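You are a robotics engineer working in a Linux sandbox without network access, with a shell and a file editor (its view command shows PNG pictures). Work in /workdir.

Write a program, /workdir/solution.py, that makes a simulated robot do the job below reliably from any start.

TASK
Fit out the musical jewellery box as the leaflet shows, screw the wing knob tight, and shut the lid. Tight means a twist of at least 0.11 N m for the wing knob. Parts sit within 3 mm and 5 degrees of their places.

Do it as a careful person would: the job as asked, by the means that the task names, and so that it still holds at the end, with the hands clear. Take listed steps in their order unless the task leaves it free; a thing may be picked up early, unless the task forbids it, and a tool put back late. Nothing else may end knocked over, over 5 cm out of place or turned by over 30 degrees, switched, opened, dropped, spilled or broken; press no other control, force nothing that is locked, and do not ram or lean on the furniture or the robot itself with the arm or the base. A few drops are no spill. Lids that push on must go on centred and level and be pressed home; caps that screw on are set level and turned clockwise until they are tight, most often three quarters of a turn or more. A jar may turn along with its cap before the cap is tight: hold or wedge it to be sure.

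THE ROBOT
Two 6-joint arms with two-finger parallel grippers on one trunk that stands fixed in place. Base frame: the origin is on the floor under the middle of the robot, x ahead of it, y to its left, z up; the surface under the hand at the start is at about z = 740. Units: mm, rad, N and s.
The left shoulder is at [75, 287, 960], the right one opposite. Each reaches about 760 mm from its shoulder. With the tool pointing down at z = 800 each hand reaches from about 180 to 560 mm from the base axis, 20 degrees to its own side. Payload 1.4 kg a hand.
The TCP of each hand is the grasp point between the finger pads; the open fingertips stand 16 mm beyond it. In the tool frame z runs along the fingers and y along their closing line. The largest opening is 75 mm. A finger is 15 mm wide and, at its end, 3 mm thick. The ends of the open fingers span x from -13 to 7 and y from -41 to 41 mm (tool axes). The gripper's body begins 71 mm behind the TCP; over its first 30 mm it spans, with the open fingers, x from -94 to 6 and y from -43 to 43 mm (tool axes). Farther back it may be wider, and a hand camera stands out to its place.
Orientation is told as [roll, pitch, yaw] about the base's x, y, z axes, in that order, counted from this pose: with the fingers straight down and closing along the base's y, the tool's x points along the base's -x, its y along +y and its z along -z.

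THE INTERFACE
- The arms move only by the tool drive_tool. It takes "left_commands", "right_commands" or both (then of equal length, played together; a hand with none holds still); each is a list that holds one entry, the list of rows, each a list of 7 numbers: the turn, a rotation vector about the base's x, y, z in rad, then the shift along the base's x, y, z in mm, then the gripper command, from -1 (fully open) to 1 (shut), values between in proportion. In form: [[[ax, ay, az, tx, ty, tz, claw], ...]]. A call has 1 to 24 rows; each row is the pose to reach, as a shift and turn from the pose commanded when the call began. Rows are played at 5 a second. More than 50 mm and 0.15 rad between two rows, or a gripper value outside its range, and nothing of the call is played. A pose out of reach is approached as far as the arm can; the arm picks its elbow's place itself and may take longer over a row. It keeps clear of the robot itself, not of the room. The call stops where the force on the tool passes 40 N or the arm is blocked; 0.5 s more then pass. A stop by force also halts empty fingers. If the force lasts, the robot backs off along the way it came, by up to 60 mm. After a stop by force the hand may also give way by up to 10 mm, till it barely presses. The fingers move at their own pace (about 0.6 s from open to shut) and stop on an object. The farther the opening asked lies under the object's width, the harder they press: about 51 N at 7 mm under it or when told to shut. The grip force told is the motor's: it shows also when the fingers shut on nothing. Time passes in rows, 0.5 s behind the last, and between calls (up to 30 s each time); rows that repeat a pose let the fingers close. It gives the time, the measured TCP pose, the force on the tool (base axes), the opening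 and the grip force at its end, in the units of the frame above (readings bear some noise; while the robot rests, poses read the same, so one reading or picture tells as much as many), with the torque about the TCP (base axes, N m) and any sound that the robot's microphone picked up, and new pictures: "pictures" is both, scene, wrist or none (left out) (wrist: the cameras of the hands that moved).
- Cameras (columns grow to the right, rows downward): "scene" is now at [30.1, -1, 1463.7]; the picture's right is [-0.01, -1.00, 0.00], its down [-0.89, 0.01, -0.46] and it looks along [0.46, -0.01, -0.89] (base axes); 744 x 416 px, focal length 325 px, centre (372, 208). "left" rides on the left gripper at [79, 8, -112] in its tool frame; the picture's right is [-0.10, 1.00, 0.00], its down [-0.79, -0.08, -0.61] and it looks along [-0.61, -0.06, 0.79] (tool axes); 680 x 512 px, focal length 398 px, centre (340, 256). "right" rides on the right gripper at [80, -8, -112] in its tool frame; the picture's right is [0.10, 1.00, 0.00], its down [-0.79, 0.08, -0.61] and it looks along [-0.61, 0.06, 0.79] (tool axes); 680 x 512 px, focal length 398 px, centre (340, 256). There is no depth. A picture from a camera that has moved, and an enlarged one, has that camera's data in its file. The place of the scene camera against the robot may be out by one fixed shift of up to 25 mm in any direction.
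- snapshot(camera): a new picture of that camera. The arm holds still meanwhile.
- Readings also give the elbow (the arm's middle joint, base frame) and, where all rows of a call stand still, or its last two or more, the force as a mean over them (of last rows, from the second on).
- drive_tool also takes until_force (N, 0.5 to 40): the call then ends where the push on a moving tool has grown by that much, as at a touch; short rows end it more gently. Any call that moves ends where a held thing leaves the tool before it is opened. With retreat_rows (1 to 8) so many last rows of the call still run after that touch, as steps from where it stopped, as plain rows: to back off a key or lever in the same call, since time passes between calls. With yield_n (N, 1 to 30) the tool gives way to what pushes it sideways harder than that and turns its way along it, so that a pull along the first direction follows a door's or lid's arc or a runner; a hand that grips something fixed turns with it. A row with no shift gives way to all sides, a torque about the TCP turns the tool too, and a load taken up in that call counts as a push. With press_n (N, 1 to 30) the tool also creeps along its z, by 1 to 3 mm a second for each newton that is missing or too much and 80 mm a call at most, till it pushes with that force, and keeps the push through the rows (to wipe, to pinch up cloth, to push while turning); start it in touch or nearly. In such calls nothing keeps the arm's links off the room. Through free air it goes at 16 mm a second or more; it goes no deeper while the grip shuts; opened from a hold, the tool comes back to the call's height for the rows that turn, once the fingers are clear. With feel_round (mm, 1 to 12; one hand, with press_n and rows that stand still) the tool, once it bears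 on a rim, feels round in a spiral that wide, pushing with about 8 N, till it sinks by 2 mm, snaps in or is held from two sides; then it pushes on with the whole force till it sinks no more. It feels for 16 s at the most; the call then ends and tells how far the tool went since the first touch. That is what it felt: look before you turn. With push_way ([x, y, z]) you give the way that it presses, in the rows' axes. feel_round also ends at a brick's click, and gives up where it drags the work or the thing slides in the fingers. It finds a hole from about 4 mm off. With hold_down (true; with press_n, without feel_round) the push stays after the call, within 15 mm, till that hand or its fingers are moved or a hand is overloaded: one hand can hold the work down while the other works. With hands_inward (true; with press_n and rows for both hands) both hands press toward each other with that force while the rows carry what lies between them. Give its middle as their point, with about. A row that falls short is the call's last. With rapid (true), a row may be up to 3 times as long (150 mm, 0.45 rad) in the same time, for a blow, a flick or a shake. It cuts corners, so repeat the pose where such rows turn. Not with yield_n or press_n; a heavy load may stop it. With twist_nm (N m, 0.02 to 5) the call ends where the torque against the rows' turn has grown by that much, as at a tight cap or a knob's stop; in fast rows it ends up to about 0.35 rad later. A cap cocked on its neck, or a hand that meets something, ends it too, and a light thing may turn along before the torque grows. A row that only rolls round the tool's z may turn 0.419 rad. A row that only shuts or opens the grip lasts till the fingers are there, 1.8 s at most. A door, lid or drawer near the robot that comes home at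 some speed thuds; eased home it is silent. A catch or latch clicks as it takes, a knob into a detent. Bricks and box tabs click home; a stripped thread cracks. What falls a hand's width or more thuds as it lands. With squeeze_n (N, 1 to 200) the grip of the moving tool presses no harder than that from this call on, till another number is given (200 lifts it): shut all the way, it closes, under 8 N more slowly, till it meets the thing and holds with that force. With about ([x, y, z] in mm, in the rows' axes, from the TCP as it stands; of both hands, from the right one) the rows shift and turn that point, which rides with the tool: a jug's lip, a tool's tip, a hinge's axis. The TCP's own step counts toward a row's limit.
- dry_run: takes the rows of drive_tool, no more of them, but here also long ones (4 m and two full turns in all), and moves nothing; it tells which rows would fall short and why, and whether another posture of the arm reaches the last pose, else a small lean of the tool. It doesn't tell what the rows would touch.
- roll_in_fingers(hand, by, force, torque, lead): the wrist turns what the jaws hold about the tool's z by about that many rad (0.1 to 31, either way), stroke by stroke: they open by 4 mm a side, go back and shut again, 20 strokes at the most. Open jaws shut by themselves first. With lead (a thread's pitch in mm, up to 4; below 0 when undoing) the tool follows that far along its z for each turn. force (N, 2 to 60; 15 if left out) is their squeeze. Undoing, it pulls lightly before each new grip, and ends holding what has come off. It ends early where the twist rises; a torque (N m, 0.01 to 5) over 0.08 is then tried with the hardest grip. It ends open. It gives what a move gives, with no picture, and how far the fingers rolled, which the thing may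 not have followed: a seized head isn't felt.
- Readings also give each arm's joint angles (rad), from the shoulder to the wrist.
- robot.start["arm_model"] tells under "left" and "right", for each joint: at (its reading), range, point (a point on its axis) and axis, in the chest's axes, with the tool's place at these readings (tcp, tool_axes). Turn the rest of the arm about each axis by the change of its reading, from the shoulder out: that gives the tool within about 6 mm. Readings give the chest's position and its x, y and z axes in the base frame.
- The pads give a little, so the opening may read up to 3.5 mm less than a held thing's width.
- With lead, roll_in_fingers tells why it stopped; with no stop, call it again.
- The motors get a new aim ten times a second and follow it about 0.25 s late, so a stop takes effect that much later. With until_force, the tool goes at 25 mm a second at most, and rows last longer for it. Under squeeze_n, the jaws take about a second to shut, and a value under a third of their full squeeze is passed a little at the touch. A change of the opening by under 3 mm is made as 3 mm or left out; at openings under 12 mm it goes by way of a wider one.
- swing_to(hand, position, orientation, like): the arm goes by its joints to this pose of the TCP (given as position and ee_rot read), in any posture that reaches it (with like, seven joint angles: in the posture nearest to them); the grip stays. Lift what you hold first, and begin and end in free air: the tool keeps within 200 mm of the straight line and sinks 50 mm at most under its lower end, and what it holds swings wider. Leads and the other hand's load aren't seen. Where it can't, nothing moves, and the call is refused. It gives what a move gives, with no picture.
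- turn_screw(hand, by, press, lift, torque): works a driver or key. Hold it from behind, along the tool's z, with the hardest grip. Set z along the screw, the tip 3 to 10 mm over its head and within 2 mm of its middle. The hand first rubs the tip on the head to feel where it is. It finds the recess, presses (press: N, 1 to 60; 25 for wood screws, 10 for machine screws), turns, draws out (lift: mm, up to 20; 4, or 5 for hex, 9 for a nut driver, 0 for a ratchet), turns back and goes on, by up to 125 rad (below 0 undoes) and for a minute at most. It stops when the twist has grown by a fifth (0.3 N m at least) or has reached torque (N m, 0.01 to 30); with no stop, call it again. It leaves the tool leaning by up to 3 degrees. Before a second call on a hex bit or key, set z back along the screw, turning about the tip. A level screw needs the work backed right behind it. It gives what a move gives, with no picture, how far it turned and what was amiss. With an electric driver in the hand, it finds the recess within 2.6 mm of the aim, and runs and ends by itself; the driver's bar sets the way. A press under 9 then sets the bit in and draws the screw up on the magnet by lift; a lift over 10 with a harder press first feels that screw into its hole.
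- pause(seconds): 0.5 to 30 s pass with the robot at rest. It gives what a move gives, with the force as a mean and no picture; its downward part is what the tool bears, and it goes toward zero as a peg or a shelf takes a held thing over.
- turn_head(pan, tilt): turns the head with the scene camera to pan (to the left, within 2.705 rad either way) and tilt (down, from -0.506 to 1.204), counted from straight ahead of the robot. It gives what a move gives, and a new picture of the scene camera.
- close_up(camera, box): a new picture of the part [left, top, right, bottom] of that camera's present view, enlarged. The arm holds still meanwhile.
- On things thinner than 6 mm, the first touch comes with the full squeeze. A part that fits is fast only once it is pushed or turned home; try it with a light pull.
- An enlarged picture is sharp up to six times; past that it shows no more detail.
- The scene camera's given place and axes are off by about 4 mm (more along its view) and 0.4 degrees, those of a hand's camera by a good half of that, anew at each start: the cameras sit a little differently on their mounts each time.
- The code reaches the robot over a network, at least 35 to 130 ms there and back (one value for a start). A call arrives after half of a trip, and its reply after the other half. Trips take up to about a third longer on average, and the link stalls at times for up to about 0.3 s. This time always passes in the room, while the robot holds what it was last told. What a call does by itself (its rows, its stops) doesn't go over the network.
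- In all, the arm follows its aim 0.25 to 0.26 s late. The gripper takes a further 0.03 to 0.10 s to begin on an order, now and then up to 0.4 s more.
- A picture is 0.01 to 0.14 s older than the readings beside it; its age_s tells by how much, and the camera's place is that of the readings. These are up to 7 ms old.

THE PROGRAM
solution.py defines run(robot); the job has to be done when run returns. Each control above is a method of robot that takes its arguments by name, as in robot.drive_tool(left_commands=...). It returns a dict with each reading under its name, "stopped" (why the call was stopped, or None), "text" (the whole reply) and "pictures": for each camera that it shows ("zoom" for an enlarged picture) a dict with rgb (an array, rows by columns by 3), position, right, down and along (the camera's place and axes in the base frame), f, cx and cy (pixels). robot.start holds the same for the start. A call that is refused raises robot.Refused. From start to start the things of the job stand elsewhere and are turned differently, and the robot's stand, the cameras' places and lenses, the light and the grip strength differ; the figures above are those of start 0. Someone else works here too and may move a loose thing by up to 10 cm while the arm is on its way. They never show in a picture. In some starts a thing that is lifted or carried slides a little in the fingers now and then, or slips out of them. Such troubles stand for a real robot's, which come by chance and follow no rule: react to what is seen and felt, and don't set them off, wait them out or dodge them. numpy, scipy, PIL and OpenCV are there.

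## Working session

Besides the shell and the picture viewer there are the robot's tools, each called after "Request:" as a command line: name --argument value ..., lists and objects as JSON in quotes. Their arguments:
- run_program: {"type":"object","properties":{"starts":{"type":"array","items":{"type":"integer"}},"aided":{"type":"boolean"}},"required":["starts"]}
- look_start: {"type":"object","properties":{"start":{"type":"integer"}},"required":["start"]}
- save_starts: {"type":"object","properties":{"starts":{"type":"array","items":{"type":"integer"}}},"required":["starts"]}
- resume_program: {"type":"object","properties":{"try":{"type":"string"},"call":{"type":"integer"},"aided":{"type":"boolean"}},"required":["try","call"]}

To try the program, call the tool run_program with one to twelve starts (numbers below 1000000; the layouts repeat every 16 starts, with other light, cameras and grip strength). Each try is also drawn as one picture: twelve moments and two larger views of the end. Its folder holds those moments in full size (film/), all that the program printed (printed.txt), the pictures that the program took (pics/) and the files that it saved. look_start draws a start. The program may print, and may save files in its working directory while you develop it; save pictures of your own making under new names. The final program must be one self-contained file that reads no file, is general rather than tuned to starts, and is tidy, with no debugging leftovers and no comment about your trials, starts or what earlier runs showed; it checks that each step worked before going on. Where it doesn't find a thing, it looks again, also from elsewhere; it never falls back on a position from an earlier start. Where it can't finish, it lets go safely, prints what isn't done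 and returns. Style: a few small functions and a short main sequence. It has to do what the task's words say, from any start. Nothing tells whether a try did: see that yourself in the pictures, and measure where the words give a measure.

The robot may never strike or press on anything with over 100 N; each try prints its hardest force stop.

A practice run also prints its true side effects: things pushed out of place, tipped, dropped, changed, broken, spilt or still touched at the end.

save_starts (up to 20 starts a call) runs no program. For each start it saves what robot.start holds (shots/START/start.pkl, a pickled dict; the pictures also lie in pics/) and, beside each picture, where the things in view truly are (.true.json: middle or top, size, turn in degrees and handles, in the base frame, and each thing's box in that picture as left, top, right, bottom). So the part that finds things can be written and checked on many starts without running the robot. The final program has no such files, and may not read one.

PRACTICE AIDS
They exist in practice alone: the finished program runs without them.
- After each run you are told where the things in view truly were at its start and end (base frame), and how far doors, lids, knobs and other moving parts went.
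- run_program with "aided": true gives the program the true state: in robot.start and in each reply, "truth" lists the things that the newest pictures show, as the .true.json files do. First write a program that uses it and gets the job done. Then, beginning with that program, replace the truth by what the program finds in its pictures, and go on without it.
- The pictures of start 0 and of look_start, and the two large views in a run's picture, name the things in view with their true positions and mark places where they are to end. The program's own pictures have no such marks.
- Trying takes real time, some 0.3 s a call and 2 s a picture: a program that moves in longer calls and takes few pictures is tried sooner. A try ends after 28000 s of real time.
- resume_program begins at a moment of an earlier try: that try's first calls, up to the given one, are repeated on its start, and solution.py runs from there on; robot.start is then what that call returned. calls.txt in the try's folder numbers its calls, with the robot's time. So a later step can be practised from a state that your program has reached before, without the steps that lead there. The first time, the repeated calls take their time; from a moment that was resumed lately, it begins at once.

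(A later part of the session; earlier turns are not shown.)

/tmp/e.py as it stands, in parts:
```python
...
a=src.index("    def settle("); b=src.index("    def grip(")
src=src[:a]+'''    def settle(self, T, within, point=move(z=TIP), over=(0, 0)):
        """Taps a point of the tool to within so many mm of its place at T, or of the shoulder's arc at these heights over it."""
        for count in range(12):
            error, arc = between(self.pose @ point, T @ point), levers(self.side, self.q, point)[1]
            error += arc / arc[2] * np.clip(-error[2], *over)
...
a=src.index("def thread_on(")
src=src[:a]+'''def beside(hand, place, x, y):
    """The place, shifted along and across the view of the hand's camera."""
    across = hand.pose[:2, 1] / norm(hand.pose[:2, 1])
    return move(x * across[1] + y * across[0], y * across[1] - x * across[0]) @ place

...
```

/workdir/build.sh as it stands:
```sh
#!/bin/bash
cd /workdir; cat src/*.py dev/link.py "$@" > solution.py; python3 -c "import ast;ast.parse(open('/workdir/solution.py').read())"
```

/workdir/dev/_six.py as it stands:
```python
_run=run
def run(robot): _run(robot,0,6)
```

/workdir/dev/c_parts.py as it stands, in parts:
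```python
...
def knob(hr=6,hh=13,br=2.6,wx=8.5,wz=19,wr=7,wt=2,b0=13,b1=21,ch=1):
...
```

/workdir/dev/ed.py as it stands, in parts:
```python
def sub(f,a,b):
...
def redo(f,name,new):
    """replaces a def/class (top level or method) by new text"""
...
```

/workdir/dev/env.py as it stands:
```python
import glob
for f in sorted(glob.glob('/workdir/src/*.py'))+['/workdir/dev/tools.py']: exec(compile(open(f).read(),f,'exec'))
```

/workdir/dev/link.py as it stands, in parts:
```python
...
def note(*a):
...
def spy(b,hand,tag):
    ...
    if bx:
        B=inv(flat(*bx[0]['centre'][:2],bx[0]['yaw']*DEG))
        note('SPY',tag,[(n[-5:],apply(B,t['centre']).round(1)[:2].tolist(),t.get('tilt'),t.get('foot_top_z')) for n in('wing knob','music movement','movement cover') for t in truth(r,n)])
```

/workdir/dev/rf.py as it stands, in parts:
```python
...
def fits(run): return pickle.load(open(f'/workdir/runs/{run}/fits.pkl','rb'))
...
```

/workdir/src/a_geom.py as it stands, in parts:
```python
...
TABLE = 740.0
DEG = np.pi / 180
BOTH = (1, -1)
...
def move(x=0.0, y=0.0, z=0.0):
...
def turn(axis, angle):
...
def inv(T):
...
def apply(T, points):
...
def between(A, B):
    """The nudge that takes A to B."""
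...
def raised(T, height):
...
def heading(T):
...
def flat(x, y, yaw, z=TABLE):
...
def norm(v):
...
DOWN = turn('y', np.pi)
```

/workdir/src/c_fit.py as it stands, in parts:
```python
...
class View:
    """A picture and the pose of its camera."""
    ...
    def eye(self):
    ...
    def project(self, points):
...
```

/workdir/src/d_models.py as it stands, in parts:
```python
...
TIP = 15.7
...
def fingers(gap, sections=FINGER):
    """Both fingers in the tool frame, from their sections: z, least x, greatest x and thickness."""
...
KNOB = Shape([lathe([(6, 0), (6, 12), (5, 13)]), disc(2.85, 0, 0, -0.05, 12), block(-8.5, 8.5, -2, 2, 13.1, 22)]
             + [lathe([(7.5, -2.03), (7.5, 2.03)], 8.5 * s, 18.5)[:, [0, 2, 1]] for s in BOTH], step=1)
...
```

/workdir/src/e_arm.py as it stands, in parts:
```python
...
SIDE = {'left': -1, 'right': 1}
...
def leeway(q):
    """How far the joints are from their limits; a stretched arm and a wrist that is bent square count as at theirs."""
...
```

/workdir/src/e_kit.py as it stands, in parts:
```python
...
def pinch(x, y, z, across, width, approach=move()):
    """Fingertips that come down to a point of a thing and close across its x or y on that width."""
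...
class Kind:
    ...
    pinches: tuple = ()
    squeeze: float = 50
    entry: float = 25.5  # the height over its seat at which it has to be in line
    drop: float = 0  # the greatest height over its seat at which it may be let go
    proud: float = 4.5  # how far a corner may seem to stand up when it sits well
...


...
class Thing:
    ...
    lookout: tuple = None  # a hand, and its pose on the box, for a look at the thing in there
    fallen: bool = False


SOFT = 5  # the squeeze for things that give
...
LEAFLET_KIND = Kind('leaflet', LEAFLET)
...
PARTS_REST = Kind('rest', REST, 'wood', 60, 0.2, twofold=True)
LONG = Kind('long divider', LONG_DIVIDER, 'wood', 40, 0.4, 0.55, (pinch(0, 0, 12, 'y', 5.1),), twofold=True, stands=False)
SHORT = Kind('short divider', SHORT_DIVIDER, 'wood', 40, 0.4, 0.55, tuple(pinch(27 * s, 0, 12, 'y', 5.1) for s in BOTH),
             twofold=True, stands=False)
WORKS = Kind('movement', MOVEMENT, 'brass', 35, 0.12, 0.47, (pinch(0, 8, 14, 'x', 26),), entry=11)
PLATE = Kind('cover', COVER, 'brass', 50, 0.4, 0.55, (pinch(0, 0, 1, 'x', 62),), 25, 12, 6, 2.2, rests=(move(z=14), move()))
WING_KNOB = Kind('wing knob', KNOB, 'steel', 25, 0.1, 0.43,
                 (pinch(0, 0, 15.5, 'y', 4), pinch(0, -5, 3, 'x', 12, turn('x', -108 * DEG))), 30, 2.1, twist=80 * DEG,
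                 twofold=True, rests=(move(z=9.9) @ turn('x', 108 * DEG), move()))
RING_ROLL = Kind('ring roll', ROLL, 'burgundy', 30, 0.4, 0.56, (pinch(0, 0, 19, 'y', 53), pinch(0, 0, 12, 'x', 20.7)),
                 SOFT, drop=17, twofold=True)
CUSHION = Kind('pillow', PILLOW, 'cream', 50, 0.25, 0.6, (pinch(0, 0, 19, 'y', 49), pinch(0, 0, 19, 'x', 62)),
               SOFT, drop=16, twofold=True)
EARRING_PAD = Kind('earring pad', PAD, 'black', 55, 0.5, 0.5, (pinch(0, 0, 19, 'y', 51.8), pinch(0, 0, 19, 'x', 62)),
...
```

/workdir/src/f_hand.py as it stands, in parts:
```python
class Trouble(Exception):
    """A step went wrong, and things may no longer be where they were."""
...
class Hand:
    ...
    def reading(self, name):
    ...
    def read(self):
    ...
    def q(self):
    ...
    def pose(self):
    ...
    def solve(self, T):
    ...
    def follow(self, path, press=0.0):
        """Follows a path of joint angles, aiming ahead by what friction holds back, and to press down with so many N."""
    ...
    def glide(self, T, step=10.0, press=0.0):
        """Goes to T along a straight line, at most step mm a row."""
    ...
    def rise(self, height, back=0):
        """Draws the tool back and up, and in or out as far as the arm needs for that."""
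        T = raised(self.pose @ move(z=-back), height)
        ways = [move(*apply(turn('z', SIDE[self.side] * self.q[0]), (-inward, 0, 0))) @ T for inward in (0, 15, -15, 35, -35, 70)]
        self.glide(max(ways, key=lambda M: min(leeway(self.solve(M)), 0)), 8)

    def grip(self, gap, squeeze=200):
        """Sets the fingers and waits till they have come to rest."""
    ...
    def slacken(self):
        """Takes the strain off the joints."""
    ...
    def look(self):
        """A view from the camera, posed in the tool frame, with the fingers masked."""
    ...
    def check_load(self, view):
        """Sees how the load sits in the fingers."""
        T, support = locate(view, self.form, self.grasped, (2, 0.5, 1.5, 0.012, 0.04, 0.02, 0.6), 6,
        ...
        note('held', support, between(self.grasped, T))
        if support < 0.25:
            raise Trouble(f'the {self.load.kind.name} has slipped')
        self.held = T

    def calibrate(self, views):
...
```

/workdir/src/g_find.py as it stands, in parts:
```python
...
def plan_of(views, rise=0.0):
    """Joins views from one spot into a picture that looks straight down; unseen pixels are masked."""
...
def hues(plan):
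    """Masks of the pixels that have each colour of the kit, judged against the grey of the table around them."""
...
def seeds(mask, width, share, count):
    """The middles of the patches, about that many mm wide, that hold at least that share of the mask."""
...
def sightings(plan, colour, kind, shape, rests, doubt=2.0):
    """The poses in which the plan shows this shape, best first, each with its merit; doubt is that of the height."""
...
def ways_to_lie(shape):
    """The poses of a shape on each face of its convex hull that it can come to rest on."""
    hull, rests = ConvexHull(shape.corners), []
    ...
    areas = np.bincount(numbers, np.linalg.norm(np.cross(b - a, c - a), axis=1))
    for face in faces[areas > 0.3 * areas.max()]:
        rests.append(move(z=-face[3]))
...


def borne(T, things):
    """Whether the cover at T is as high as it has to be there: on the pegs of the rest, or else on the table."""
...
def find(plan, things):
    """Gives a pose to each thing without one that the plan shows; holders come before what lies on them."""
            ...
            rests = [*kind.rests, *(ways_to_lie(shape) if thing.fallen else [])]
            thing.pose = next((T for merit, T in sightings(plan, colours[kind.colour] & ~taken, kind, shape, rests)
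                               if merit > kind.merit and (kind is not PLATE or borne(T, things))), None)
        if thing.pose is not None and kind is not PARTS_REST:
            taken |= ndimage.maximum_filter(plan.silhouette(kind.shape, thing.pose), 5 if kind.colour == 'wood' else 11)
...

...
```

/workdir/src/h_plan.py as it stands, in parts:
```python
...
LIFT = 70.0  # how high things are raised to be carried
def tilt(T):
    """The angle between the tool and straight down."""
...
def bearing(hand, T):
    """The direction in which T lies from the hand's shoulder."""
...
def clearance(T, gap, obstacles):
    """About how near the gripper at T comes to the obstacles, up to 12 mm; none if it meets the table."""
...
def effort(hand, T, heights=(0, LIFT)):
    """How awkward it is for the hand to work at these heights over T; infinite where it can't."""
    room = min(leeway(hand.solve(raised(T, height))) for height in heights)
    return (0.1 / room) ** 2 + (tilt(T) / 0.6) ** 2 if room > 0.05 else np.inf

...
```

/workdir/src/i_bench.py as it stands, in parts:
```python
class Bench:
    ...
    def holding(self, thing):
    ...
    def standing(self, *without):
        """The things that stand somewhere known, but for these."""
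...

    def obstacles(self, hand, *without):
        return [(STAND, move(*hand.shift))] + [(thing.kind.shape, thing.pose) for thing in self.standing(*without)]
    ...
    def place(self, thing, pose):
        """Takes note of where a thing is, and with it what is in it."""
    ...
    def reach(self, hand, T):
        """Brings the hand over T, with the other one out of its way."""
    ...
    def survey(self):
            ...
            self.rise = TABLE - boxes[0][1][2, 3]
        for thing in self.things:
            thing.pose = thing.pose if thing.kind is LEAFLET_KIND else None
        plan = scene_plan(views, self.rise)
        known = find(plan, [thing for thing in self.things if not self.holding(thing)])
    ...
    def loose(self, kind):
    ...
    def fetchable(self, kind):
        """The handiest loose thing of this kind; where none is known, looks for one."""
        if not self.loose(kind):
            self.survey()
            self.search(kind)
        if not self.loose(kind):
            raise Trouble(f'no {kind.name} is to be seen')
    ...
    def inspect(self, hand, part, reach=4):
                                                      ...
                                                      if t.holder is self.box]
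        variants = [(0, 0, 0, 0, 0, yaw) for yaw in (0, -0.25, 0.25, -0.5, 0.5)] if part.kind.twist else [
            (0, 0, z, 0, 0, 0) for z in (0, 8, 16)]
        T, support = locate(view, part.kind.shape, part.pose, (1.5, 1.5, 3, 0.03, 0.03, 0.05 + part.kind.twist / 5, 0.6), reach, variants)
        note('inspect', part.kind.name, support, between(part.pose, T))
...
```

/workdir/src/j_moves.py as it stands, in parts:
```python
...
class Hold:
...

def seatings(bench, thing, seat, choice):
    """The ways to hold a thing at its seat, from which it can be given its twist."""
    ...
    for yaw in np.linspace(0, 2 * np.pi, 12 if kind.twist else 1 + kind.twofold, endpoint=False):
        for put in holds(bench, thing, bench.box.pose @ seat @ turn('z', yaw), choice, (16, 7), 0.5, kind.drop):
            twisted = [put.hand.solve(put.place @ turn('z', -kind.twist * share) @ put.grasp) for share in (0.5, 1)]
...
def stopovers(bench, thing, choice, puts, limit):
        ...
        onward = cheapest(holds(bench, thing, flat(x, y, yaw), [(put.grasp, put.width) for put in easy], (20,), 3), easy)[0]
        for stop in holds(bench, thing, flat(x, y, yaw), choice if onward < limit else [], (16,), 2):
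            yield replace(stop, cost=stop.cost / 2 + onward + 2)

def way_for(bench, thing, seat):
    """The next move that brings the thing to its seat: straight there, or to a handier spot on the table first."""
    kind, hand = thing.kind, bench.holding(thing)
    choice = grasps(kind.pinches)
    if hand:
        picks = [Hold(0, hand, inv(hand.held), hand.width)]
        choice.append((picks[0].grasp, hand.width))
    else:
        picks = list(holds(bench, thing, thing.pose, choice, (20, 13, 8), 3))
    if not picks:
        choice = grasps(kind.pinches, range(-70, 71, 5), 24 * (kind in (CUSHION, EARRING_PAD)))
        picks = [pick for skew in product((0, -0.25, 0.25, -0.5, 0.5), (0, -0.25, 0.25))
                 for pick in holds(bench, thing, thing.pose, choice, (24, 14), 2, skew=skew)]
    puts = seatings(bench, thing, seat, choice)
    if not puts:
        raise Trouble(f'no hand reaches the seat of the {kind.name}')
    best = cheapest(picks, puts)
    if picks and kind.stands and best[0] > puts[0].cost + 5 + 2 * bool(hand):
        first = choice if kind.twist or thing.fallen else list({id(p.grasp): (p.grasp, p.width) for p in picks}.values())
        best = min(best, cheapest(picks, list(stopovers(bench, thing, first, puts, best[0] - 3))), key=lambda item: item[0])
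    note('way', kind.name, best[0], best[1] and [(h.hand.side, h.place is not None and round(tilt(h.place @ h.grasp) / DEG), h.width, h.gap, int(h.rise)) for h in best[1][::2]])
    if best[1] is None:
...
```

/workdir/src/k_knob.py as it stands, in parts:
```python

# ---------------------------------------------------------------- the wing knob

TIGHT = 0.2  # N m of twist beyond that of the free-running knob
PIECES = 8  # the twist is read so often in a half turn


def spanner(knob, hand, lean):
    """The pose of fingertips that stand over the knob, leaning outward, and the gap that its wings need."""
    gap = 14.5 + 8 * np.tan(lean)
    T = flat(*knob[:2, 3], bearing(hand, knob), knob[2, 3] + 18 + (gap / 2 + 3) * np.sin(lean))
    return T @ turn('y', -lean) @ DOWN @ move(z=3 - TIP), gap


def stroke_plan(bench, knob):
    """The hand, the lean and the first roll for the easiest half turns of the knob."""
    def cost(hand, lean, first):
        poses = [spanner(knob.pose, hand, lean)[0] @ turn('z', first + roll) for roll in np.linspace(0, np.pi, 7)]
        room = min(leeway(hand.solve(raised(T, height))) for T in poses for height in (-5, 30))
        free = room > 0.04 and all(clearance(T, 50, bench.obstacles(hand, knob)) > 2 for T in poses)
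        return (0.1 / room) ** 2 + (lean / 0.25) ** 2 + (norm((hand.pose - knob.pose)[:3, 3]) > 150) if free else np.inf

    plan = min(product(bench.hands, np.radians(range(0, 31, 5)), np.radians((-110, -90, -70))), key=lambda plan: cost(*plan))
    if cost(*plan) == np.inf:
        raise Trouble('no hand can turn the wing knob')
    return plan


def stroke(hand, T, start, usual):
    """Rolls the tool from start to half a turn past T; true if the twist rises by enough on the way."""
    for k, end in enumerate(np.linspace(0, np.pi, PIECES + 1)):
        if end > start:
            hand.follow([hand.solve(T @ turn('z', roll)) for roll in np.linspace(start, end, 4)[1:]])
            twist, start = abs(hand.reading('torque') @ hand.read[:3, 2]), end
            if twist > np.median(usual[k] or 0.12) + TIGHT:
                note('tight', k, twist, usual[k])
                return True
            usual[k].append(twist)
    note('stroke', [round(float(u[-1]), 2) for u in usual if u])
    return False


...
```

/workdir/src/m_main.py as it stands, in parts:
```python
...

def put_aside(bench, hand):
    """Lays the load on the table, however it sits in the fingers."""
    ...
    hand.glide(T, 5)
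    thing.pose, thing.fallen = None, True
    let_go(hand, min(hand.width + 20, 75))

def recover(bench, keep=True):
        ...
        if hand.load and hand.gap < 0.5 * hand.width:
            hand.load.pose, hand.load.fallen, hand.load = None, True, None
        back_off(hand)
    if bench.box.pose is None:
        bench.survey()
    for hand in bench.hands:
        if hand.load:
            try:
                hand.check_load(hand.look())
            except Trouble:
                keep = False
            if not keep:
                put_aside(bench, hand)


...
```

```bash
cd /workdir && ls runs/042_start36/pics | tail -22 | tr '\n' ' '; cat dev/tools.py | head -40; cat > /tmp/k.py <<'E'
exec(open('/workdir/dev/ckb.py').read())
import json,glob
from PIL import Image
ims=[]
for f in sorted(glob.glob('runs/042_start36/pics/*_left.png'))[-12:]:
    j=json.load(open(f[:-4]+'.json')); j['rgb']=np.array(Image.open(f).convert('RGB'))
    v=View(j); uv=v.project(np.array([[381,232,753.]]))[0]; print(f[-14:],uv.round(),v.eye.round())
E
python3 /tmp/k.py
```

```text
418_right.json 418_right.png 423_left.json 423_left.png 429_right.json 429_right.png 433_left.json 433_left.png 437_right.json 437_right.png 440_left.json 440_left.png 441_left.json 441_left.png 444_left.json 444_left.png 446_left.json 446_left.png 448_left.json 448_left.png 452_left.json 452_left.png import sys,glob,pickle,os,time
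sys.path.insert(0,'/workdir')
from PIL import Image, ImageDraw
from util import grid,load,pics
def overlay(view,items,scale=1,color=None):
    img=cv2.resize(view.rgb,None,fx=scale,fy=scale,interpolation=cv2.INTER_CUBIC).copy()
    for shape,T in items:
        _,_,uv,nm=outline(view,shape,T)
        if not len(uv): continue
        off,w=match_edges(view,uv,nm,2)
        for p,o,ww in zip(uv,off,w):
            c=color or ((0,255,0) if ww>0.2 and abs(o)<1 else (255,0,255))
            cv2.circle(img,tuple(np.round(((p+.5)*scale-.5)*16).astype(int).tolist()),12,c,-1,cv2.LINE_AA,4)
    return Image.fromarray(img)
def toolpose(st,h):
    T=move(*st[h+'_position']); T[:3,:3]=Rotation.from_euler('xyz',st[h+'_ee_rot']).as_matrix(); return T@DOWN
def calibrate(build,par,free,groups,rounds=(4,3,3,2,2),step=2.0,crease=35,spread=(50,50,50,.2,.2,.2)):
    """groups: list of [views,T]; refines the named dimensions together with the poses"""
    from scipy.optimize import least_squares
    par=dict(par)
    for reach in rounds:
        S=Shape(build(**par),step,crease); obs=[]
        for g in groups:
            if len(g)==2: g+=[g[1].copy(),spread]
            g[1]=refine(g[0],S,g[1],g[3],(reach,reach),prior=g[2])[0]
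            o=[]
            for v in g[0]:
                idx,_,uv,nm=outline(v,S,g[1])
                if not len(uv): continue
                off,w=match_edges(v,uv,nm,reach); o.append((v,idx,uv+nm*off[:,None],nm,np.sqrt(w)))
            obs.append(o)
        def res(x):
            C=np.vstack(build(**{**par,**dict(zip(free,x))})); P=C[S.ends[:,0]]*(1-S.share)+C[S.ends[:,1]]*S.share
            out=[(x[:len(free)]-x0[:len(free)])*0.5]
            for k,(g,o) in enumerate(zip(groups,obs)):
                d=x[len(free)+6*k:][:6]; T=nudge(g[1],d); out.append(np.repeat(between(g[2],T)/np.array(g[3])/10,100))
                out+=[((v.project(apply(T,P[idx]))-q)*nm).sum(1)*w for v,idx,q,nm,w in o]
            return np.concatenate(out)
        x0=np.r_[[par[f] for f in free],np.zeros(6*len(groups))]
        s=least_squares(res,x0,loss='cauchy',f_scale=0.25*reach,max_nfev=8,x_scale='jac')
s/387_left.png [ 57008. -74332.] [305.  35. 894.]
s/388_left.png [ 57040. -74536.] [305.  35. 894.]
s/390_left.png [ 56978. -81198.] [305.  36. 912.]
s/411_left.png [ 597. -511.] [378. 151. 991.]
s/423_left.png [537. 167.] [ 216.  348. 1014.]
s/433_left.png [50.  1.] [ 200.  280. 1021.]
s/440_left.png [283. 130.] [ 398.  349. 1015.]
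s/441_left.png [281. 129.] [ 399.  348. 1015.]
s/444_left.png [292. 108.] [ 397.  349. 1058.]
s/446_left.png [297.  89.] [ 396.  350. 1103.]
s/448_left.png [357.  94.] [ 331.  362. 1146.]
s/452_left.png [300. 100.] [ 348.  386. 1164.]
```

```bash
cd /workdir && cat > /tmp/k.py <<'E'
exec(open('/workdir/dev/ckb.py').read())
import json,glob
ims=[]
for n in (423,440):
    f=f'runs/042_start36/pics/{n}_left.png'
    j=json.load(open(f[:-4]+'.json')); j['rgb']=np.array(Image.open(f).convert('RGB'))
    v=View(j); plan=plan_of([v]); c=hues(plan); uv=plan.project(np.array([[381,232,753.]]))[0].astype(int)
    box=(uv[0]-80,uv[1]-80,uv[0]+80,uv[1]+80)
    ims+=[Image.fromarray(plan.rgb).crop(box).resize((320,320)),Image.fromarray(c['steel'].astype(np.uint8)*255).convert('RGB').crop(box).resize((320,320))]
    print(uv,seeds(c['steel'],25,0.1,15))
    print([(round(m,2),T[:3,3].round()) for m,T in sightings(plan,c['steel'],WING_KNOB,KNOB,WING_KNOB.rests)][:5])
grid(ims,4,'/tmp/a.png')
E
python3 /tmp/k.py
```

```text
[341 600] [array([361, 613]), array([1207,   76]), array([973, 685]), array([382, 832]), array([967, 781]), array([1186,  103]), array([1039,  208]), array([949, 598]), array([1198,  142]), array([292, 817]), array([319, 850]), array([1012,  382]), array([937, 553]), array([877,  58]), array([1207,   19])]
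[(0.34, array([372., 212., 740.])), (0.31, array([392., 215., 750.])), (0.29, array([195., 240., 740.])), (0.27, array([211., 268., 740.])), (0.26, array([191., 260., 750.]))]
[341 611] [array([349, 610]), array([853, 898]), array([856, 922]), array([1183,  838]), array([1042,  796]), array([1300,  880]), array([1033,  748]), array([928,   1]), array([955, 373]), array([277, 751]), array([916, 214]), array([943, 325]), array([1285,  787]), array([934, 292]), array([892,  13])]
[(0.3, array([373., 218., 740.])), (0.29, array([277., 280., 750.])), (0.29, array([384., 201., 749.])), (0.28, array([ 200., -414.,  740.])), (0.27, array([ 168., -512.,  740.]))]
```

View /tmp/a.png

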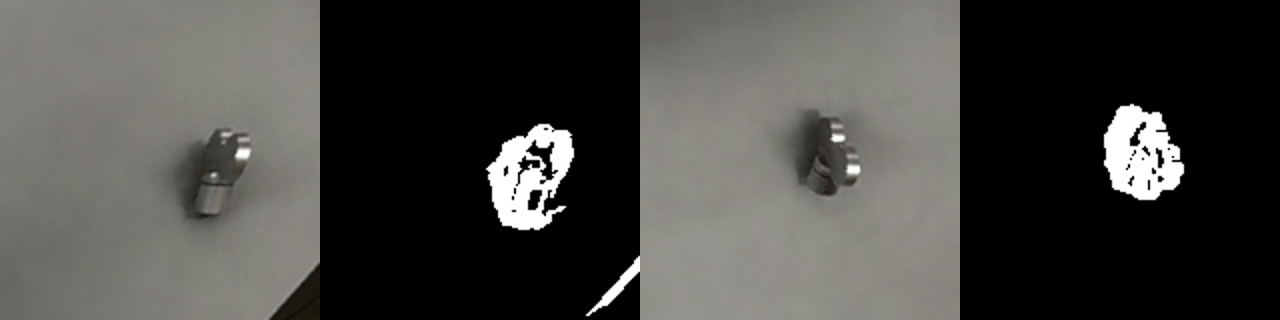

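```bash
cd /workdir && cat > /tmp/k.py <<'E'
exec(open('/workdir/dev/ckb.py').read())
for run,ns in (('042_start36',(286,288,333,335)),('042_start43',(357,359))):
    for f in pickle.load(open(f'runs/{run}/fits.pkl','rb')):
        if f['n'] in ns and len(f['solids'])==5:
            v=View(dict(rgb=cv2.imdecode(f['rgb'],1),f=f['f'],cx=f['centre'][0]+.5,cy=f['centre'][1]+.5,position=f['pose'][:3,3],right=f['pose'][:3,0],down=f['pose'][:3,1],along=f['pose'][:3,2]))
            v.mask=np.unpackbits(f['mask']).reshape(512,680)>0
            plan=plan_of([v]); c=hues(plan); T0=f['out'][0]
            print(f['n'],round(f['out'][1],2),T0[:3,3].round(),round(heading(T0)/DEG),v.eye.round(),[(round(m,2),T[:3,3].round().tolist(),round(heading(T)/DEG)) for m,T in sightings(plan,c['steel'],WING_KNOB,KNOB,WING_KNOB.rests)][:3])
E
python3 /tmp/k.py
```

```text
286 0.63 [355. 179. 747.] -142 [307. 273. 908.] [(0.65, [355.0, 179.0, 747.0], -142), (0.36, [260.0, -503.0, 739.0], 86), (0.33, [251.0, -574.0, 740.0], 87)]
288 0.6 [355. 177. 749.] -143 [295. 268. 868.] [(0.56, [355.0, 177.0, 749.0], -142), (0.56, [355.0, 177.0, 749.0], -142), (0.38, [258.0, -361.0, 750.0], -93)]
333 0.59 [381. -93. 740.] 120 [319.  44. 879.] [(0.59, [381.0, -93.0, 741.0], 120), (0.37, [286.0, -527.0, 740.0], 86), (0.35, [287.0, -523.0, 740.0], 86)]
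335 0.55 [379. -96. 741.] 120 [320.  30. 840.] [(0.59, [379.0, -95.0, 742.0], 119), (0.42, [233.0, -259.0, 750.0], 0), (0.37, [286.0, -517.0, 740.0], 86)]
357 0.59 [350. 169. 748.] -40 [297. 101. 900.] [(0.64, [350.0, 169.0, 748.0], -40), (0.26, [470.0, 76.0, 750.0], -41), (0.25, [723.0, 213.0, 740.0], 5)]
359 0.52 [349. 167. 748.] -40 [280.  99. 860.] [(0.6, [350.0, 168.0, 747.0], -39), (0.35, [788.0, 194.0, 751.0], 45), (0.31, [329.0, 156.0, 740.0], 50)]
359 0.51 [350. 167. 748.] -40 [280.  99. 860.] [(0.6, [350.0, 168.0, 747.0], -39), (0.35, [788.0, 194.0, 751.0], 45), (0.31, [329.0, 156.0, 740.0], 50)]
```

```bash
cd /workdir && cp -r src old/src_292020 && cat > /tmp/e.py <<'E'
exec(open('/workdir/dev/ed.py').read())
sub('e_kit.py',"    squeeze: float = 50\n","    squeeze: float = 50\n    play: float = 0  # how far a pinch may be shifted along the pads\n")
sub('e_kit.py',"(pinch(0, 0, 12, 'y', 5.1),), twofold=True, stands=False)","(pinch(0, 0, 12, 'y', 5.1),), play=14,\n            twofold=True, stands=False)")
sub('e_kit.py',"for s in BOTH),\n             twofold=True, stands=False)","for s in BOTH),\n             play=12, twofold=True, stands=False)")
sub('e_kit.py',"(pinch(0, 0, 1, 'x', 62),), 25, 12, 6, 2.2, rests=","(pinch(0, 0, 1, 'x', 62),), 25, 8, entry=12, drop=6, proud=2.8,\n             rests=")
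sub('e_kit.py',", 30, 2.1, twist=80 * DEG,\n                 twofold",", 30, entry=2.1,\n                 twist=80 * DEG, twofold")
sub('e_kit.py',"""'x', 62)),
               SOFT, drop=16""","""'x', 62)),
               SOFT, 18, drop=16""")
sub('e_kit.py',"""'x', 62)),
                   SOFT, drop=16""","""'x', 62)),
                   SOFT, 18, drop=16""")
sub('e_kit.py',"    fallen: bool = False\n","    fallen: bool = False\n    glimpses: tuple = ()  # places where it may be, while it isn't known\n")
redo('j_moves.py','grasps','''def grasps(pinches, leans, shifts):
    """The poses of the tool for these pinches, each with the width between the pads."""
    return [(T @ move(shift, 0, -6 * abs(np.sin(lean))) @ turn('y', lean) @ turn('z', flip) @ move(z=-TIP), width)
            for (T, width), shift, lean, flip in product(pinches, shifts, np.radians(leans), (0, np.pi))]
''')
sub('j_moves.py',"def seatings(bench, thing, seat, choice):","def seatings(bench, thing, seat, choice, margin):")
sub('j_moves.py',"choice, (16, 7), 0.5, kind.drop)","choice, (16, 7), margin, kind.drop)")
sub('j_moves.py',"choice if onward < limit else [], (16,), 2):","choice if onward < limit else [], (16,), 2, 4 * bool(bench.holding(thing))):")
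redo('j_moves.py','way_for','''def way_for(bench, thing, seat):
    """The next move that brings the thing to its seat: straight there, or to a handier spot on the table first."""
    kind, hand = thing.kind, bench.holding(thing)
    plain = grasps(kind.pinches, range(-50, 51, 10), [0])
    fine = grasps(kind.pinches, range(-70, 71, 5), {-kind.play, 0, kind.play})
    skewed = list(product((-0.25, 0, 0.25, -0.5, 0.5), (0, -0.25, 0.25)))
    for choice, skews, spares in ((plain, [(0, 0)], (20, 13, 8)), (fine, [(0, 0)], (20, 13, 8)), (fine, skewed, (24, 14))):
        picks = [Hold(0, hand, inv(hand.held), hand.width)] if hand else [
            pick for skew in skews for pick in holds(bench, thing, thing.pose, choice, spares, 2.5, skew=skew)]
        taken = list({id(pick.grasp): (pick.grasp, pick.width) for pick in picks}.values())
        puts = seatings(bench, thing, seat, choice + taken * bool(hand), -1 if hand and choice is fine else 0.5) if picks else []
        best = cheapest(picks, puts)
        if puts and kind.stands and best[0] > puts[0].cost + 5 + 2 * bool(hand):
            stops = stopovers(bench, thing, taken + plain * bool(kind.twist or thing.fallen), puts, best[0] - 3)
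            best = min(best, cheapest(picks, list(stops)), key=lambda item: item[0])
        note('way', kind.name, best[0], best[1] and [(h.hand.side, h.place is not None and round(tilt(h.place @ h.grasp) / DEG), h.width, h.gap, int(h.rise)) for h in best[1][::2]])
        if best[1]:
            return best[1]
    thing.pose = None
    raise Trouble(f'no hand can move the {kind.name}')
''')
sub('h_plan.py',"if room > 0.05 else np.inf","if room > (0.015 if hand.load else 0.05) else np.inf")
sub('f_hand.py',"""        if support < 0.25:
            raise Trouble(f'the {self.load.kind.name} has slipped')
        self.held = T
""","""        if support > 0.25:
            self.held = T
        elif self.load.kind.colour != 'steel' or self.gap < 0.5 * self.width:
            raise Trouble(f'the {self.load.kind.name} has slipped')
""")
sub('f_hand.py','''"""Sees how the load sits in the fingers."""''','''"""Sees how the load sits in the fingers; bare steel may not show against the table."""''')
sub('f_hand.py',"""        T = raised(self.pose @ move(z=-back), height)
        ways = [move(*apply(turn('z', SIDE[self.side] * self.q[0]), (-inward, 0, 0))) @ T for inward in (0, 15, -15, 35, -35, 70)]
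        self.glide(max(ways, key=lambda M: min(leeway(self.solve(M)), 0)), 8)
""","""        ways = [move(*apply(turn('z', SIDE[self.side] * self.q[0]), (-inward, 0, share * height))) @ self.pose @ move(z=-share * back)
                for share in (1, 0.6, 0.3, 0) for inward in (0, 15, -15, 35, -35, 70)]
        self.glide(max(ways, key=lambda M: min(leeway(self.solve(M)), 0)), 8)
""")
sub('g_find.py','''"""The poses of a shape on each face of its convex hull that it can come to rest on."""''','''"""The poses of a shape on each face of its convex hull, but its top, that it can come to rest on."""''')
sub('g_find.py',"faces[areas > 0.3 * areas.max()]","faces[(areas > 0.3 * areas.max()) & (faces[:, 2] < 0.5)]")
sub('g_find.py',"""            thing.pose = next((T for merit, T in sightings(plan, colours[kind.colour] & ~taken, kind, shape, rests)
                               if merit > kind.merit and (kind is not PLATE or borne(T, things))), None)
""","""            found = sightings(plan, colours[kind.colour] & ~taken, kind, shape, rests)
            thing.pose = next((T for merit, T in found if merit > kind.merit and (kind is not PLATE or borne(T, things))), None)
            hints = [T for merit, T in found[:3] if merit > 0.6 * kind.merit]
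            thing.glimpses = (*thing.glimpses, *hints) if thing.pose is None else ()
""")
redo('i_bench.py','search','''    def scan(self, hand, T, kind):
        """Looks for things of this kind on the table under a hand that stands over T."""
        self.reach(hand, T)
        view = hand.look()
        view.pose = hand.pose @ hand.mount
        plan = plan_of([view])
        rows, columns = np.indices(plan.mask.shape)
        plan.mask &= np.hypot(columns - plan.centre[0], rows - plan.centre[1]) < 1.9 * plan.f
        find(plan, [thing for thing in self.things if thing.pose is not None or thing.kind is kind])
        note('scan', hand.side, T[:2, 3].round(), [t.pose[:3, 3].round() for t in self.loose(kind)])

    def search(self, thing):
        """Looks round the table with the hands' cameras, and closely wherever the thing is glimpsed, till one is found."""
        hands, visited = [hand for hand in self.hands if not hand.load], []
        tour = [(hand, flat(x, -(300 - 40 * yaw) * SIDE[hand.side], 1.3 * yaw * SIDE[hand.side], TABLE + 100) @ DOWN)
                for (x, yaw), hand in product(((250, 1), (250, -1), (430, 1), (430, -1), (450, 0)), hands)]
        while tour and not self.loose(thing.kind):
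            spot = next((T for T in thing.glimpses if all(norm((T - M)[:2, 3]) > 30 for M in visited)), None)
            if spot is None or len(visited) > 14 - len(tour):
                self.scan(*tour.pop(0), thing.kind)
                continue
            visited.append(spot)
            close = [(hand, flat(*spot[:2, 3], bearing(hand, spot)) @ move(-back) @ turn('y', -lean) @ DOWN)
                     for hand in hands for back, lean in ((0, 0), (30, 0.4), (70, 0.8))]
            hand, T = min(close, key=lambda way: effort(*way, [LIFT]))
            if effort(hand, T, [LIFT]) < np.inf and clearance(raised(T, LIFT), 75, self.obstacles(hand)) > 5:
                self.scan(hand, T, thing.kind)
        thing.glimpses = ()
''') if 0 else None
E
cat dev/ed.py
```

```text
def sub(f,a,b):
    f='/workdir/src/'+f if '/' not in f else f
    s=open(f).read(); assert s.count(a)==1,(f,s.count(a),a); open(f,'w').write(s.replace(a,b))
def redo(f,name,new):
    """replaces a def/class (top level or method) by new text"""
    import re
    f='/workdir/src/'+f; L=open(f).read().split('\n'); idx=[i for i,l in enumerate(L) if re.match(r'\s*(def|class) %s\b'%name,l)]
    i=min(idx,key=lambda i:len(L[i])-len(L[i].lstrip())); ind=len(L[i])-len(L[i].lstrip()); j=i+1
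    while j<len(L) and (not L[j].strip() or len(L[j])-len(L[j].lstrip())>ind): j+=1
    while not L[j-1].strip(): j-=1
    L[i:j]=new.strip('\n').split('\n') if new.strip() else []
    open(f,'w').write('\n'.join(L))
```

```bash
cd /workdir && python3 - <<'E'
s=open('/tmp/e.py').read(); s=s[:s.index("redo('i_bench.py','search'")]; exec(s)
redo('i_bench.py','search','''    def scan(self, hand, T):
        """Looks for the missing things on the table under a hand that stands over T."""
        self.reach(hand, T)
        view = hand.look()
        view.pose = hand.pose @ hand.mount
        plan = plan_of([view])
        rows, columns = np.indices(plan.mask.shape)
        plan.mask &= np.hypot(columns - plan.centre[0], rows - plan.centre[1]) < 1.9 * plan.f
        find(plan, [thing for thing in self.things if not self.holding(thing)])
        note('scan', hand.side, T[:2, 3].round(), [t.kind.name for t in self.things if t.pose is None])

    def peer(self, spot, hands):
        """Looks closely at a spot of the table, if one of the hands gets there."""
        ways = [(hand, flat(*spot[:2, 3], bearing(hand, spot)) @ move(-back) @ turn('y', -lean) @ DOWN)
                for hand in hands for back, lean in ((0, 0), (30, 0.4), (70, 0.8))]
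        hand, T = min(ways, key=lambda way: effort(*way, [LIFT]))
        if effort(hand, T, [LIFT]) < np.inf and clearance(raised(T, LIFT), 75, self.obstacles(hand)) > 5:
            self.scan(hand, T)

    def search(self, kind):
        """Looks round with the hands' cameras, and closely where anything is glimpsed, till a thing of this kind is found."""
        hands = [hand for hand in self.hands if not hand.load]
        sought = next(thing.holder or thing for thing in self.things if thing.kind is kind and thing.holder is not self.box)
        for (x, yaw), hand in product(((250, 1), (250, -1), (430, 1), (430, -1), (450, 0)), hands):
            for spot in sought.glimpses[:4]:
                if not self.loose(kind):
                    self.peer(spot, hands)
            sought.glimpses, s = (), SIDE[hand.side]
            if not self.loose(kind):
                self.scan(hand, flat(x, -(300 - 40 * yaw) * s, 1.3 * yaw * s, TABLE + 100) @ DOWN)
''')
sub('m_main.py',"""            hand.load.pose, hand.load.fallen, hand.load = None, True, None
        back_off(hand)
    if bench.box.pose is None:
        bench.survey()
    for hand in bench.hands:
""","""            lose(hand)
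            hand.load = None
        back_off(hand)
    for hand in bench.hands:
""")
sub('m_main.py',"""            if not keep:
                put_aside(bench, hand)
""","""            if not keep:
                put_aside(bench, hand)
""")
sub('m_main.py',"    thing.pose, thing.fallen = None, True\n    let_go","    lose(hand)\n    let_go")
sub('m_main.py',"def put_aside(",'''def lose(hand):
    """Takes note that the load lies, in some way, under the hand."""
    hand.load.pose, hand.load.fallen, hand.load.glimpses = None, True, (hand.pose,)


def put_aside(''')
sub('m_main.py',"""            if bench.box.pose is None:
                bench.survey()
            step(bench)
            return True
        except Trouble as error:
""","""            if bench.box.pose is None or trouble and len(bench.standing()) < len(bench.things) - bool(bench.laden):
                bench.survey()
            step(bench)
            return True
        except Trouble as error:
""".replace("len(bench.standing()) < len(bench.things) - bool(bench.laden)","bench.missing()"))
sub('i_bench.py',"    def obstacles(self","""    def missing(self):
        return [thing for thing in self.things if thing.pose is None and not self.holding(thing)]

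    def obstacles(self""")
sub('i_bench.py',"""        if not self.loose(kind):
            self.survey()
            self.search(kind)
""","""        if not self.loose(kind):
            self.search(kind)
""")
E
grep -n "def fit" -A22 src/j_moves.py | head -5; sed -n '/^def recover/,/^def stand_clear/p' src/m_main.py
```

```text
312:def fit(bench, kind, seat):
313-    """Brings a thing of this kind to its seat in the box."""
314-    for _ in range(14):
315-        thing = bench.seated(kind, seat) or bench.fetchable(kind)
316-        if thing.holder is bench.box:
def recover(bench, keep=True):
    """Frees the hands; a load stays in the fingers only if it is to be kept and is seen to sit well."""
    for hand in sorted(bench.hands, key=lambda hand: bool(hand.load)):
        if hand.load and hand.load.holder is bench.box:
            hand.load = None
            bench.place(bench.box, bench.box.pose)
        if hand.load and hand.gap < 0.5 * hand.width:
            lose(hand)
            hand.load = None
        back_off(hand)
    for hand in bench.hands:
        if hand.load:
            try:
                hand.check_load(hand.look())
            except Trouble:
                keep = False
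            if not keep:
                put_aside(bench, hand)


def attempt(bench, step):
    """Carries out a step, and after trouble tries again; true once it is done."""
    trouble = None
    for count in range(TRIES):
        try:
            if trouble:
                recover(bench, keep=count % 3 > 0)
            if bench.box.pose is None or trouble and bench.missing():
                bench.survey()
            step(bench)
            return True
        except Trouble as error:
            trouble = error
            print(trouble)
            note('TROUBLE', trouble)
            tell(bench, None)
    return False


def stand_clear(bench):
```

```bash
cd /workdir && python3 - <<'E'
exec(open('/workdir/dev/ed.py').read())
sub('m_main.py',"""        back_off(hand)
    for hand in bench.hands:
""","""        back_off(hand)
    if bench.box.pose is None:
        bench.survey()
    for hand in bench.hands:
""")
sub('i_bench.py',"""        if not self.loose(kind):
            self.search(kind)
""","""        if not self.loose(kind):
            self.survey()
            self.search(kind)
""")
sub('i_bench.py',"""        for thing in self.things:
            thing.pose = thing.pose if thing.kind is LEAFLET_KIND else None
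""","""        for thing in self.standing():
            if thing.kind is not LEAFLET_KIND:
                thing.pose, thing.glimpses = None, (thing.pose,)
""")
sub('g_find.py',"""            hints = [T for merit, T in found[:3] if merit > 0.6 * kind.merit]
            thing.glimpses = (*thing.glimpses, *hints) if thing.pose is None else ()
""","""            for merit, T in found[:3]:
                if merit > 0.6 * kind.merit and all(norm((T - M)[:2, 3]) > 30 for M in thing.glimpses):
                    thing.glimpses += (T,)
""")
sub('i_bench.py',"for yaw in (0, -0.25, 0.25, -0.5, 0.5)] if","for yaw in np.radians(range(-90, 90, 18))] if")
sub('i_bench.py',"0.05 + part.kind.twist / 5, 0.6)","0.05 + part.kind.twist, 0.6)")
open('/workdir/src/k_knob.py','w').write('''

# ---------------------------------------------------------------- the wing knob

TIGHT = 0.2  # N m of twist beyond that of the free-running knob
ROLLS = np.linspace(0, np.pi, 13)  # the rolls in a stroke at which the twist is read
LAG = 60 * DEG  # how far the wings may trail the fingers and still be taken between them


def spanner(knob, hand, lean):
    """The pose of fingertips that stand over the knob, leaning outward, and the gap that its wings need."""
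    gap = 14 + 8 * np.tan(lean)
    T = flat(*knob[:2, 3], bearing(hand, knob), knob[2, 3] + 16 + (gap / 2 - 2) * np.sin(lean))
    return T @ turn('y', -lean) @ DOWN @ move(z=3 - TIP), gap


def stroke_plan(bench, knob):
    """The hand, the lean and the first roll for the easiest half turns of the knob."""
    def cost(hand, lean, first):
        poses = [spanner(knob.pose, hand, lean)[0] @ turn('z', first + roll) for roll in ROLLS[::2]]
        room = min(leeway(hand.solve(raised(T, height))) for T in poses for height in (-5, 30))
        free = room > 0.03 and all(clearance(T, 44, bench.obstacles(hand, knob)) > 2 for T in poses)
        return (0.1 / room) ** 2 + (lean / 0.25) ** 2 + (norm((hand.pose - knob.pose)[:3, 3]) > 150) if free else np.inf

    plan = min(product(bench.hands, np.radians(range(0, 36, 5)), np.radians((-110, -90, -70))), key=lambda plan: cost(*plan))
    if cost(*plan) == np.inf:
        raise Trouble('no hand can turn the wing knob')
    return plan


def stroke(hand, path, usual):
    """Rolls the tool along the rest of a path, reading the twist; true if that rises by enough over the usual one."""
    for (start, end), twists in zip(pairwise(path), usual):
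        hand.follow(np.linspace(start, end, 3)[1:])
        twist = abs(hand.reading('torque') @ hand.read[:3, 2])
        if twist > np.median(twists or 0.12) + TIGHT:
            note('tight', len(usual), twist, twists)
            return True
        twists.append(twist)
    note('stroke', [round(float(u[-1]), 2) for u in usual if u])
    return False


def rehearse(bench, hand, tools):
    """Goes through the poses of a stroke in the air, backward; gives what the joints are off by, against the first pose."""
    paths = []
    bench.reach(hand, tools()[-1])
    for k in (-1, len(ROLLS) // 2, 0):
        hand.follow(np.linspace(hand.q, hand.solve(raised(tools()[k], 30)), 16)[1:])
        bench.sight(hand, bench.box, 15 if k < 0 else 8)
        paths.append(np.array([hand.solve(T) for T in tools()]))
    shares = np.array([np.interp(ROLLS, ROLLS[::6], row) for row in np.eye(3)[::-1]])
    return (shares[..., None] * paths).sum(0) - paths[-1]


def tighten(bench, knob):
    """Screws the knob down by half turns, its wings loose between the fingers, till it twice refuses to go on."""
    hand, lean, first = stroke_plan(bench, knob)
    note('strokes', hand.side, lean / DEG, first / DEG)

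    def tools():
        return [spanner(knob.pose, hand, lean)[0] @ turn('z', first + roll) for roll in ROLLS]

    hand.grip(44)
    mend, usual, refusals = rehearse(bench, hand, tools), [[] for _ in ROLLS], 0
    note('mend', [between(T, hand.place(hand.solve(T) + d)) for T, d in zip(tools(), mend)][6], [between(T, hand.place(hand.solve(T) + d)) for T, d in zip(tools(), mend)][12])
    for _ in range(30):
        found, support = bench.inspect(hand, knob)
        if support < 0.35:
            knob.holder, knob.pose, knob.fallen = None, None, True
            raise Trouble('the wing knob is not on its stud')
        height = np.clip(knob.slot[2, 3] + 0.3 * (found - knob.pose)[2, 3] - 0.3, 34, 39)
        knob.slot = flat(*knob.slot[:2, 3], heading(inv(bench.box.pose) @ found), height)
        knob.pose = bench.box.pose @ knob.slot
        if refusals == 2:
            hand.rise(30)
            return
        wings = inv(tools()[0]) @ found
        start = np.searchsorted(ROLLS, (np.arctan2(wings[1, 0], wings[0, 0]) + LAG) % np.pi - LAG)
        path = [hand.solve(T) for T in tools()] + mend
        hand.follow([*np.linspace(hand.q, path[0], 4)[1:], *path[1:start + 1]])
        hand.grip(spanner(knob.pose, hand, lean)[1], 8)
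        hand.grip(spanner(knob.pose, hand, lean)[1])
        refusals = refusals + 1 if stroke(hand, path[start:], usual[start:]) else 0
        hand.slacken()
        hand.grip(44)
        note('start', int(start)); spy(bench, hand, 'yaw')
        hand.follow(path[np.argmin(np.linalg.norm(path - hand.q, axis=1))::-1].repeat(2, 0))
    raise Trouble('the wing knob does not get tight')


def screw_on(bench, kind, seat):
    tighten(bench, fit(bench, kind, seat))
''')
E
sed -i "s/t.get('tilt'),t.get('foot_top_z')) for n in('wing knob','music movement','movement cover')/t['yaw'],t.get('foot_top_z')) for n in('wing knob',)/" dev/link.py; python3 dev/blob.py 042_start43 5; ./build.sh dev/_blob.py dev/_six.py; python3 dev/undef.py
```

```text
call 353
unused ['TAG', 'TRUTH', 'sys', 'time']
```

```bash
cd /workdir && python3 - <<'E'
exec(open('/workdir/dev/ed.py').read())
sub('k_knob.py',"        hand.grip(spanner(knob.pose, hand, lean)[1], 8)\n","")
sub('k_knob.py',"::-1].repeat(2, 0))","::-1])")
E
./build.sh dev/_blob.py
```

```text
(no output)
```

Request:
resume_program --try "042_start43" --call 353 --aided true

```text
start 43: the program ran to its end; ended at 1653 s after 762 calls; force stops 0; side effects: none; picture: runs/043_start43/film.png
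truly, at the start (base frame, mm): jewellery box middle [503.0, -44.0, 757.0], turned -96.0 degrees; long divider middle [566.0, 255.0, 761.0], turned -9.0 degrees; short divider middle [558.0, 211.0, 761.0], turned -9.0 degrees; short divider middle [551.0, 166.0, 761.0], turned -9.0 degrees; music movement middle [321.0, -312.0, 757.0], turned -119.0 degrees; movement cover middle [528.0, 367.0, 756.0], turned -25.0 degrees; ring roll middle [376.0, -22.0, 757.0], turned 168.0 degrees; ring roll middle [594.0, -259.0, 757.0], turned 117.0 degrees; ring roll middle [626.0, -320.0, 757.0], turned -52.0 degrees; watch pillow middle [466.0, -262.0, 757.0], turned 168.0 degrees; watch pillow middle [320.0, -189.0, 757.0], turned -109.0 degrees; earring pad middle [488.0, -351.0, 755.0], turned 26.0 degrees; wing knob middle [335.0, 162.0, 746.0], turned -39.0 degrees; divider rack middle [558.0, 211.0, 748.0], turned -99.0 degrees; parts rest middle [551.0, 357.0, 747.0], turned -25.0 degrees; jewellery box glass lid middle [636.0, -58.0, 753.0], turned to 180.0 degrees (shut 0.0, open 180.0)
truly, at the end (base frame, mm): jewellery box middle [506.0, -38.0, 757.0], turned -104.0 degrees; long divider middle [506.0, -38.0, 759.0], turned -104.0 degrees; short divider middle [515.0, -4.0, 759.0], turned -14.0 degrees; short divider middle [498.0, -73.0, 759.0], turned -14.0 degrees; music movement middle [535.0, -46.0, 763.0], turned -105.0 degrees; movement cover middle [536.0, -47.0, 771.0], turned -104.0 degrees; ring roll middle [500.0, 56.0, 763.0], turned -103.0 degrees; ring roll middle [376.0, -218.0, 757.0], turned 91.0 degrees; ring roll middle [626.0, -320.0, 757.0], turned -52.0 degrees; watch pillow middle [466.0, -262.0, 757.0], turned 168.0 degrees; watch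 pillow middle [320.0, -189.0, 757.0], turned -109.0 degrees; earring pad middle [488.0, -351.0, 755.0], turned 26.0 degrees; wing knob middle [543.0, -48.0, 787.0], turned 163.0 degrees; card drawer middle [438.0, 554.0, 755.0], turned -87.0 degrees; card drawer middle [438.0, 665.0, 755.0], turned -94.0 degrees
truly, parts that move: jewellery box glass lid turns from 0 (shut) to 180 (open) degrees: 180 at the start, 180 to 180 on the way, 180 at the end
the ring roll is not where it was
the ring roll has caught on its way in
the ring roll has caught on its way in
the ring roll has caught on its way in
the ring roll has caught on its way in
the ring roll has caught on its way in
the ring roll has caught on its way in
left: ['fit the ring roll', 'fit the ring roll', 'fit the earring pad', 'fit the pillow', 'fit the pillow', 'shut the lid', 'put the box back']
```

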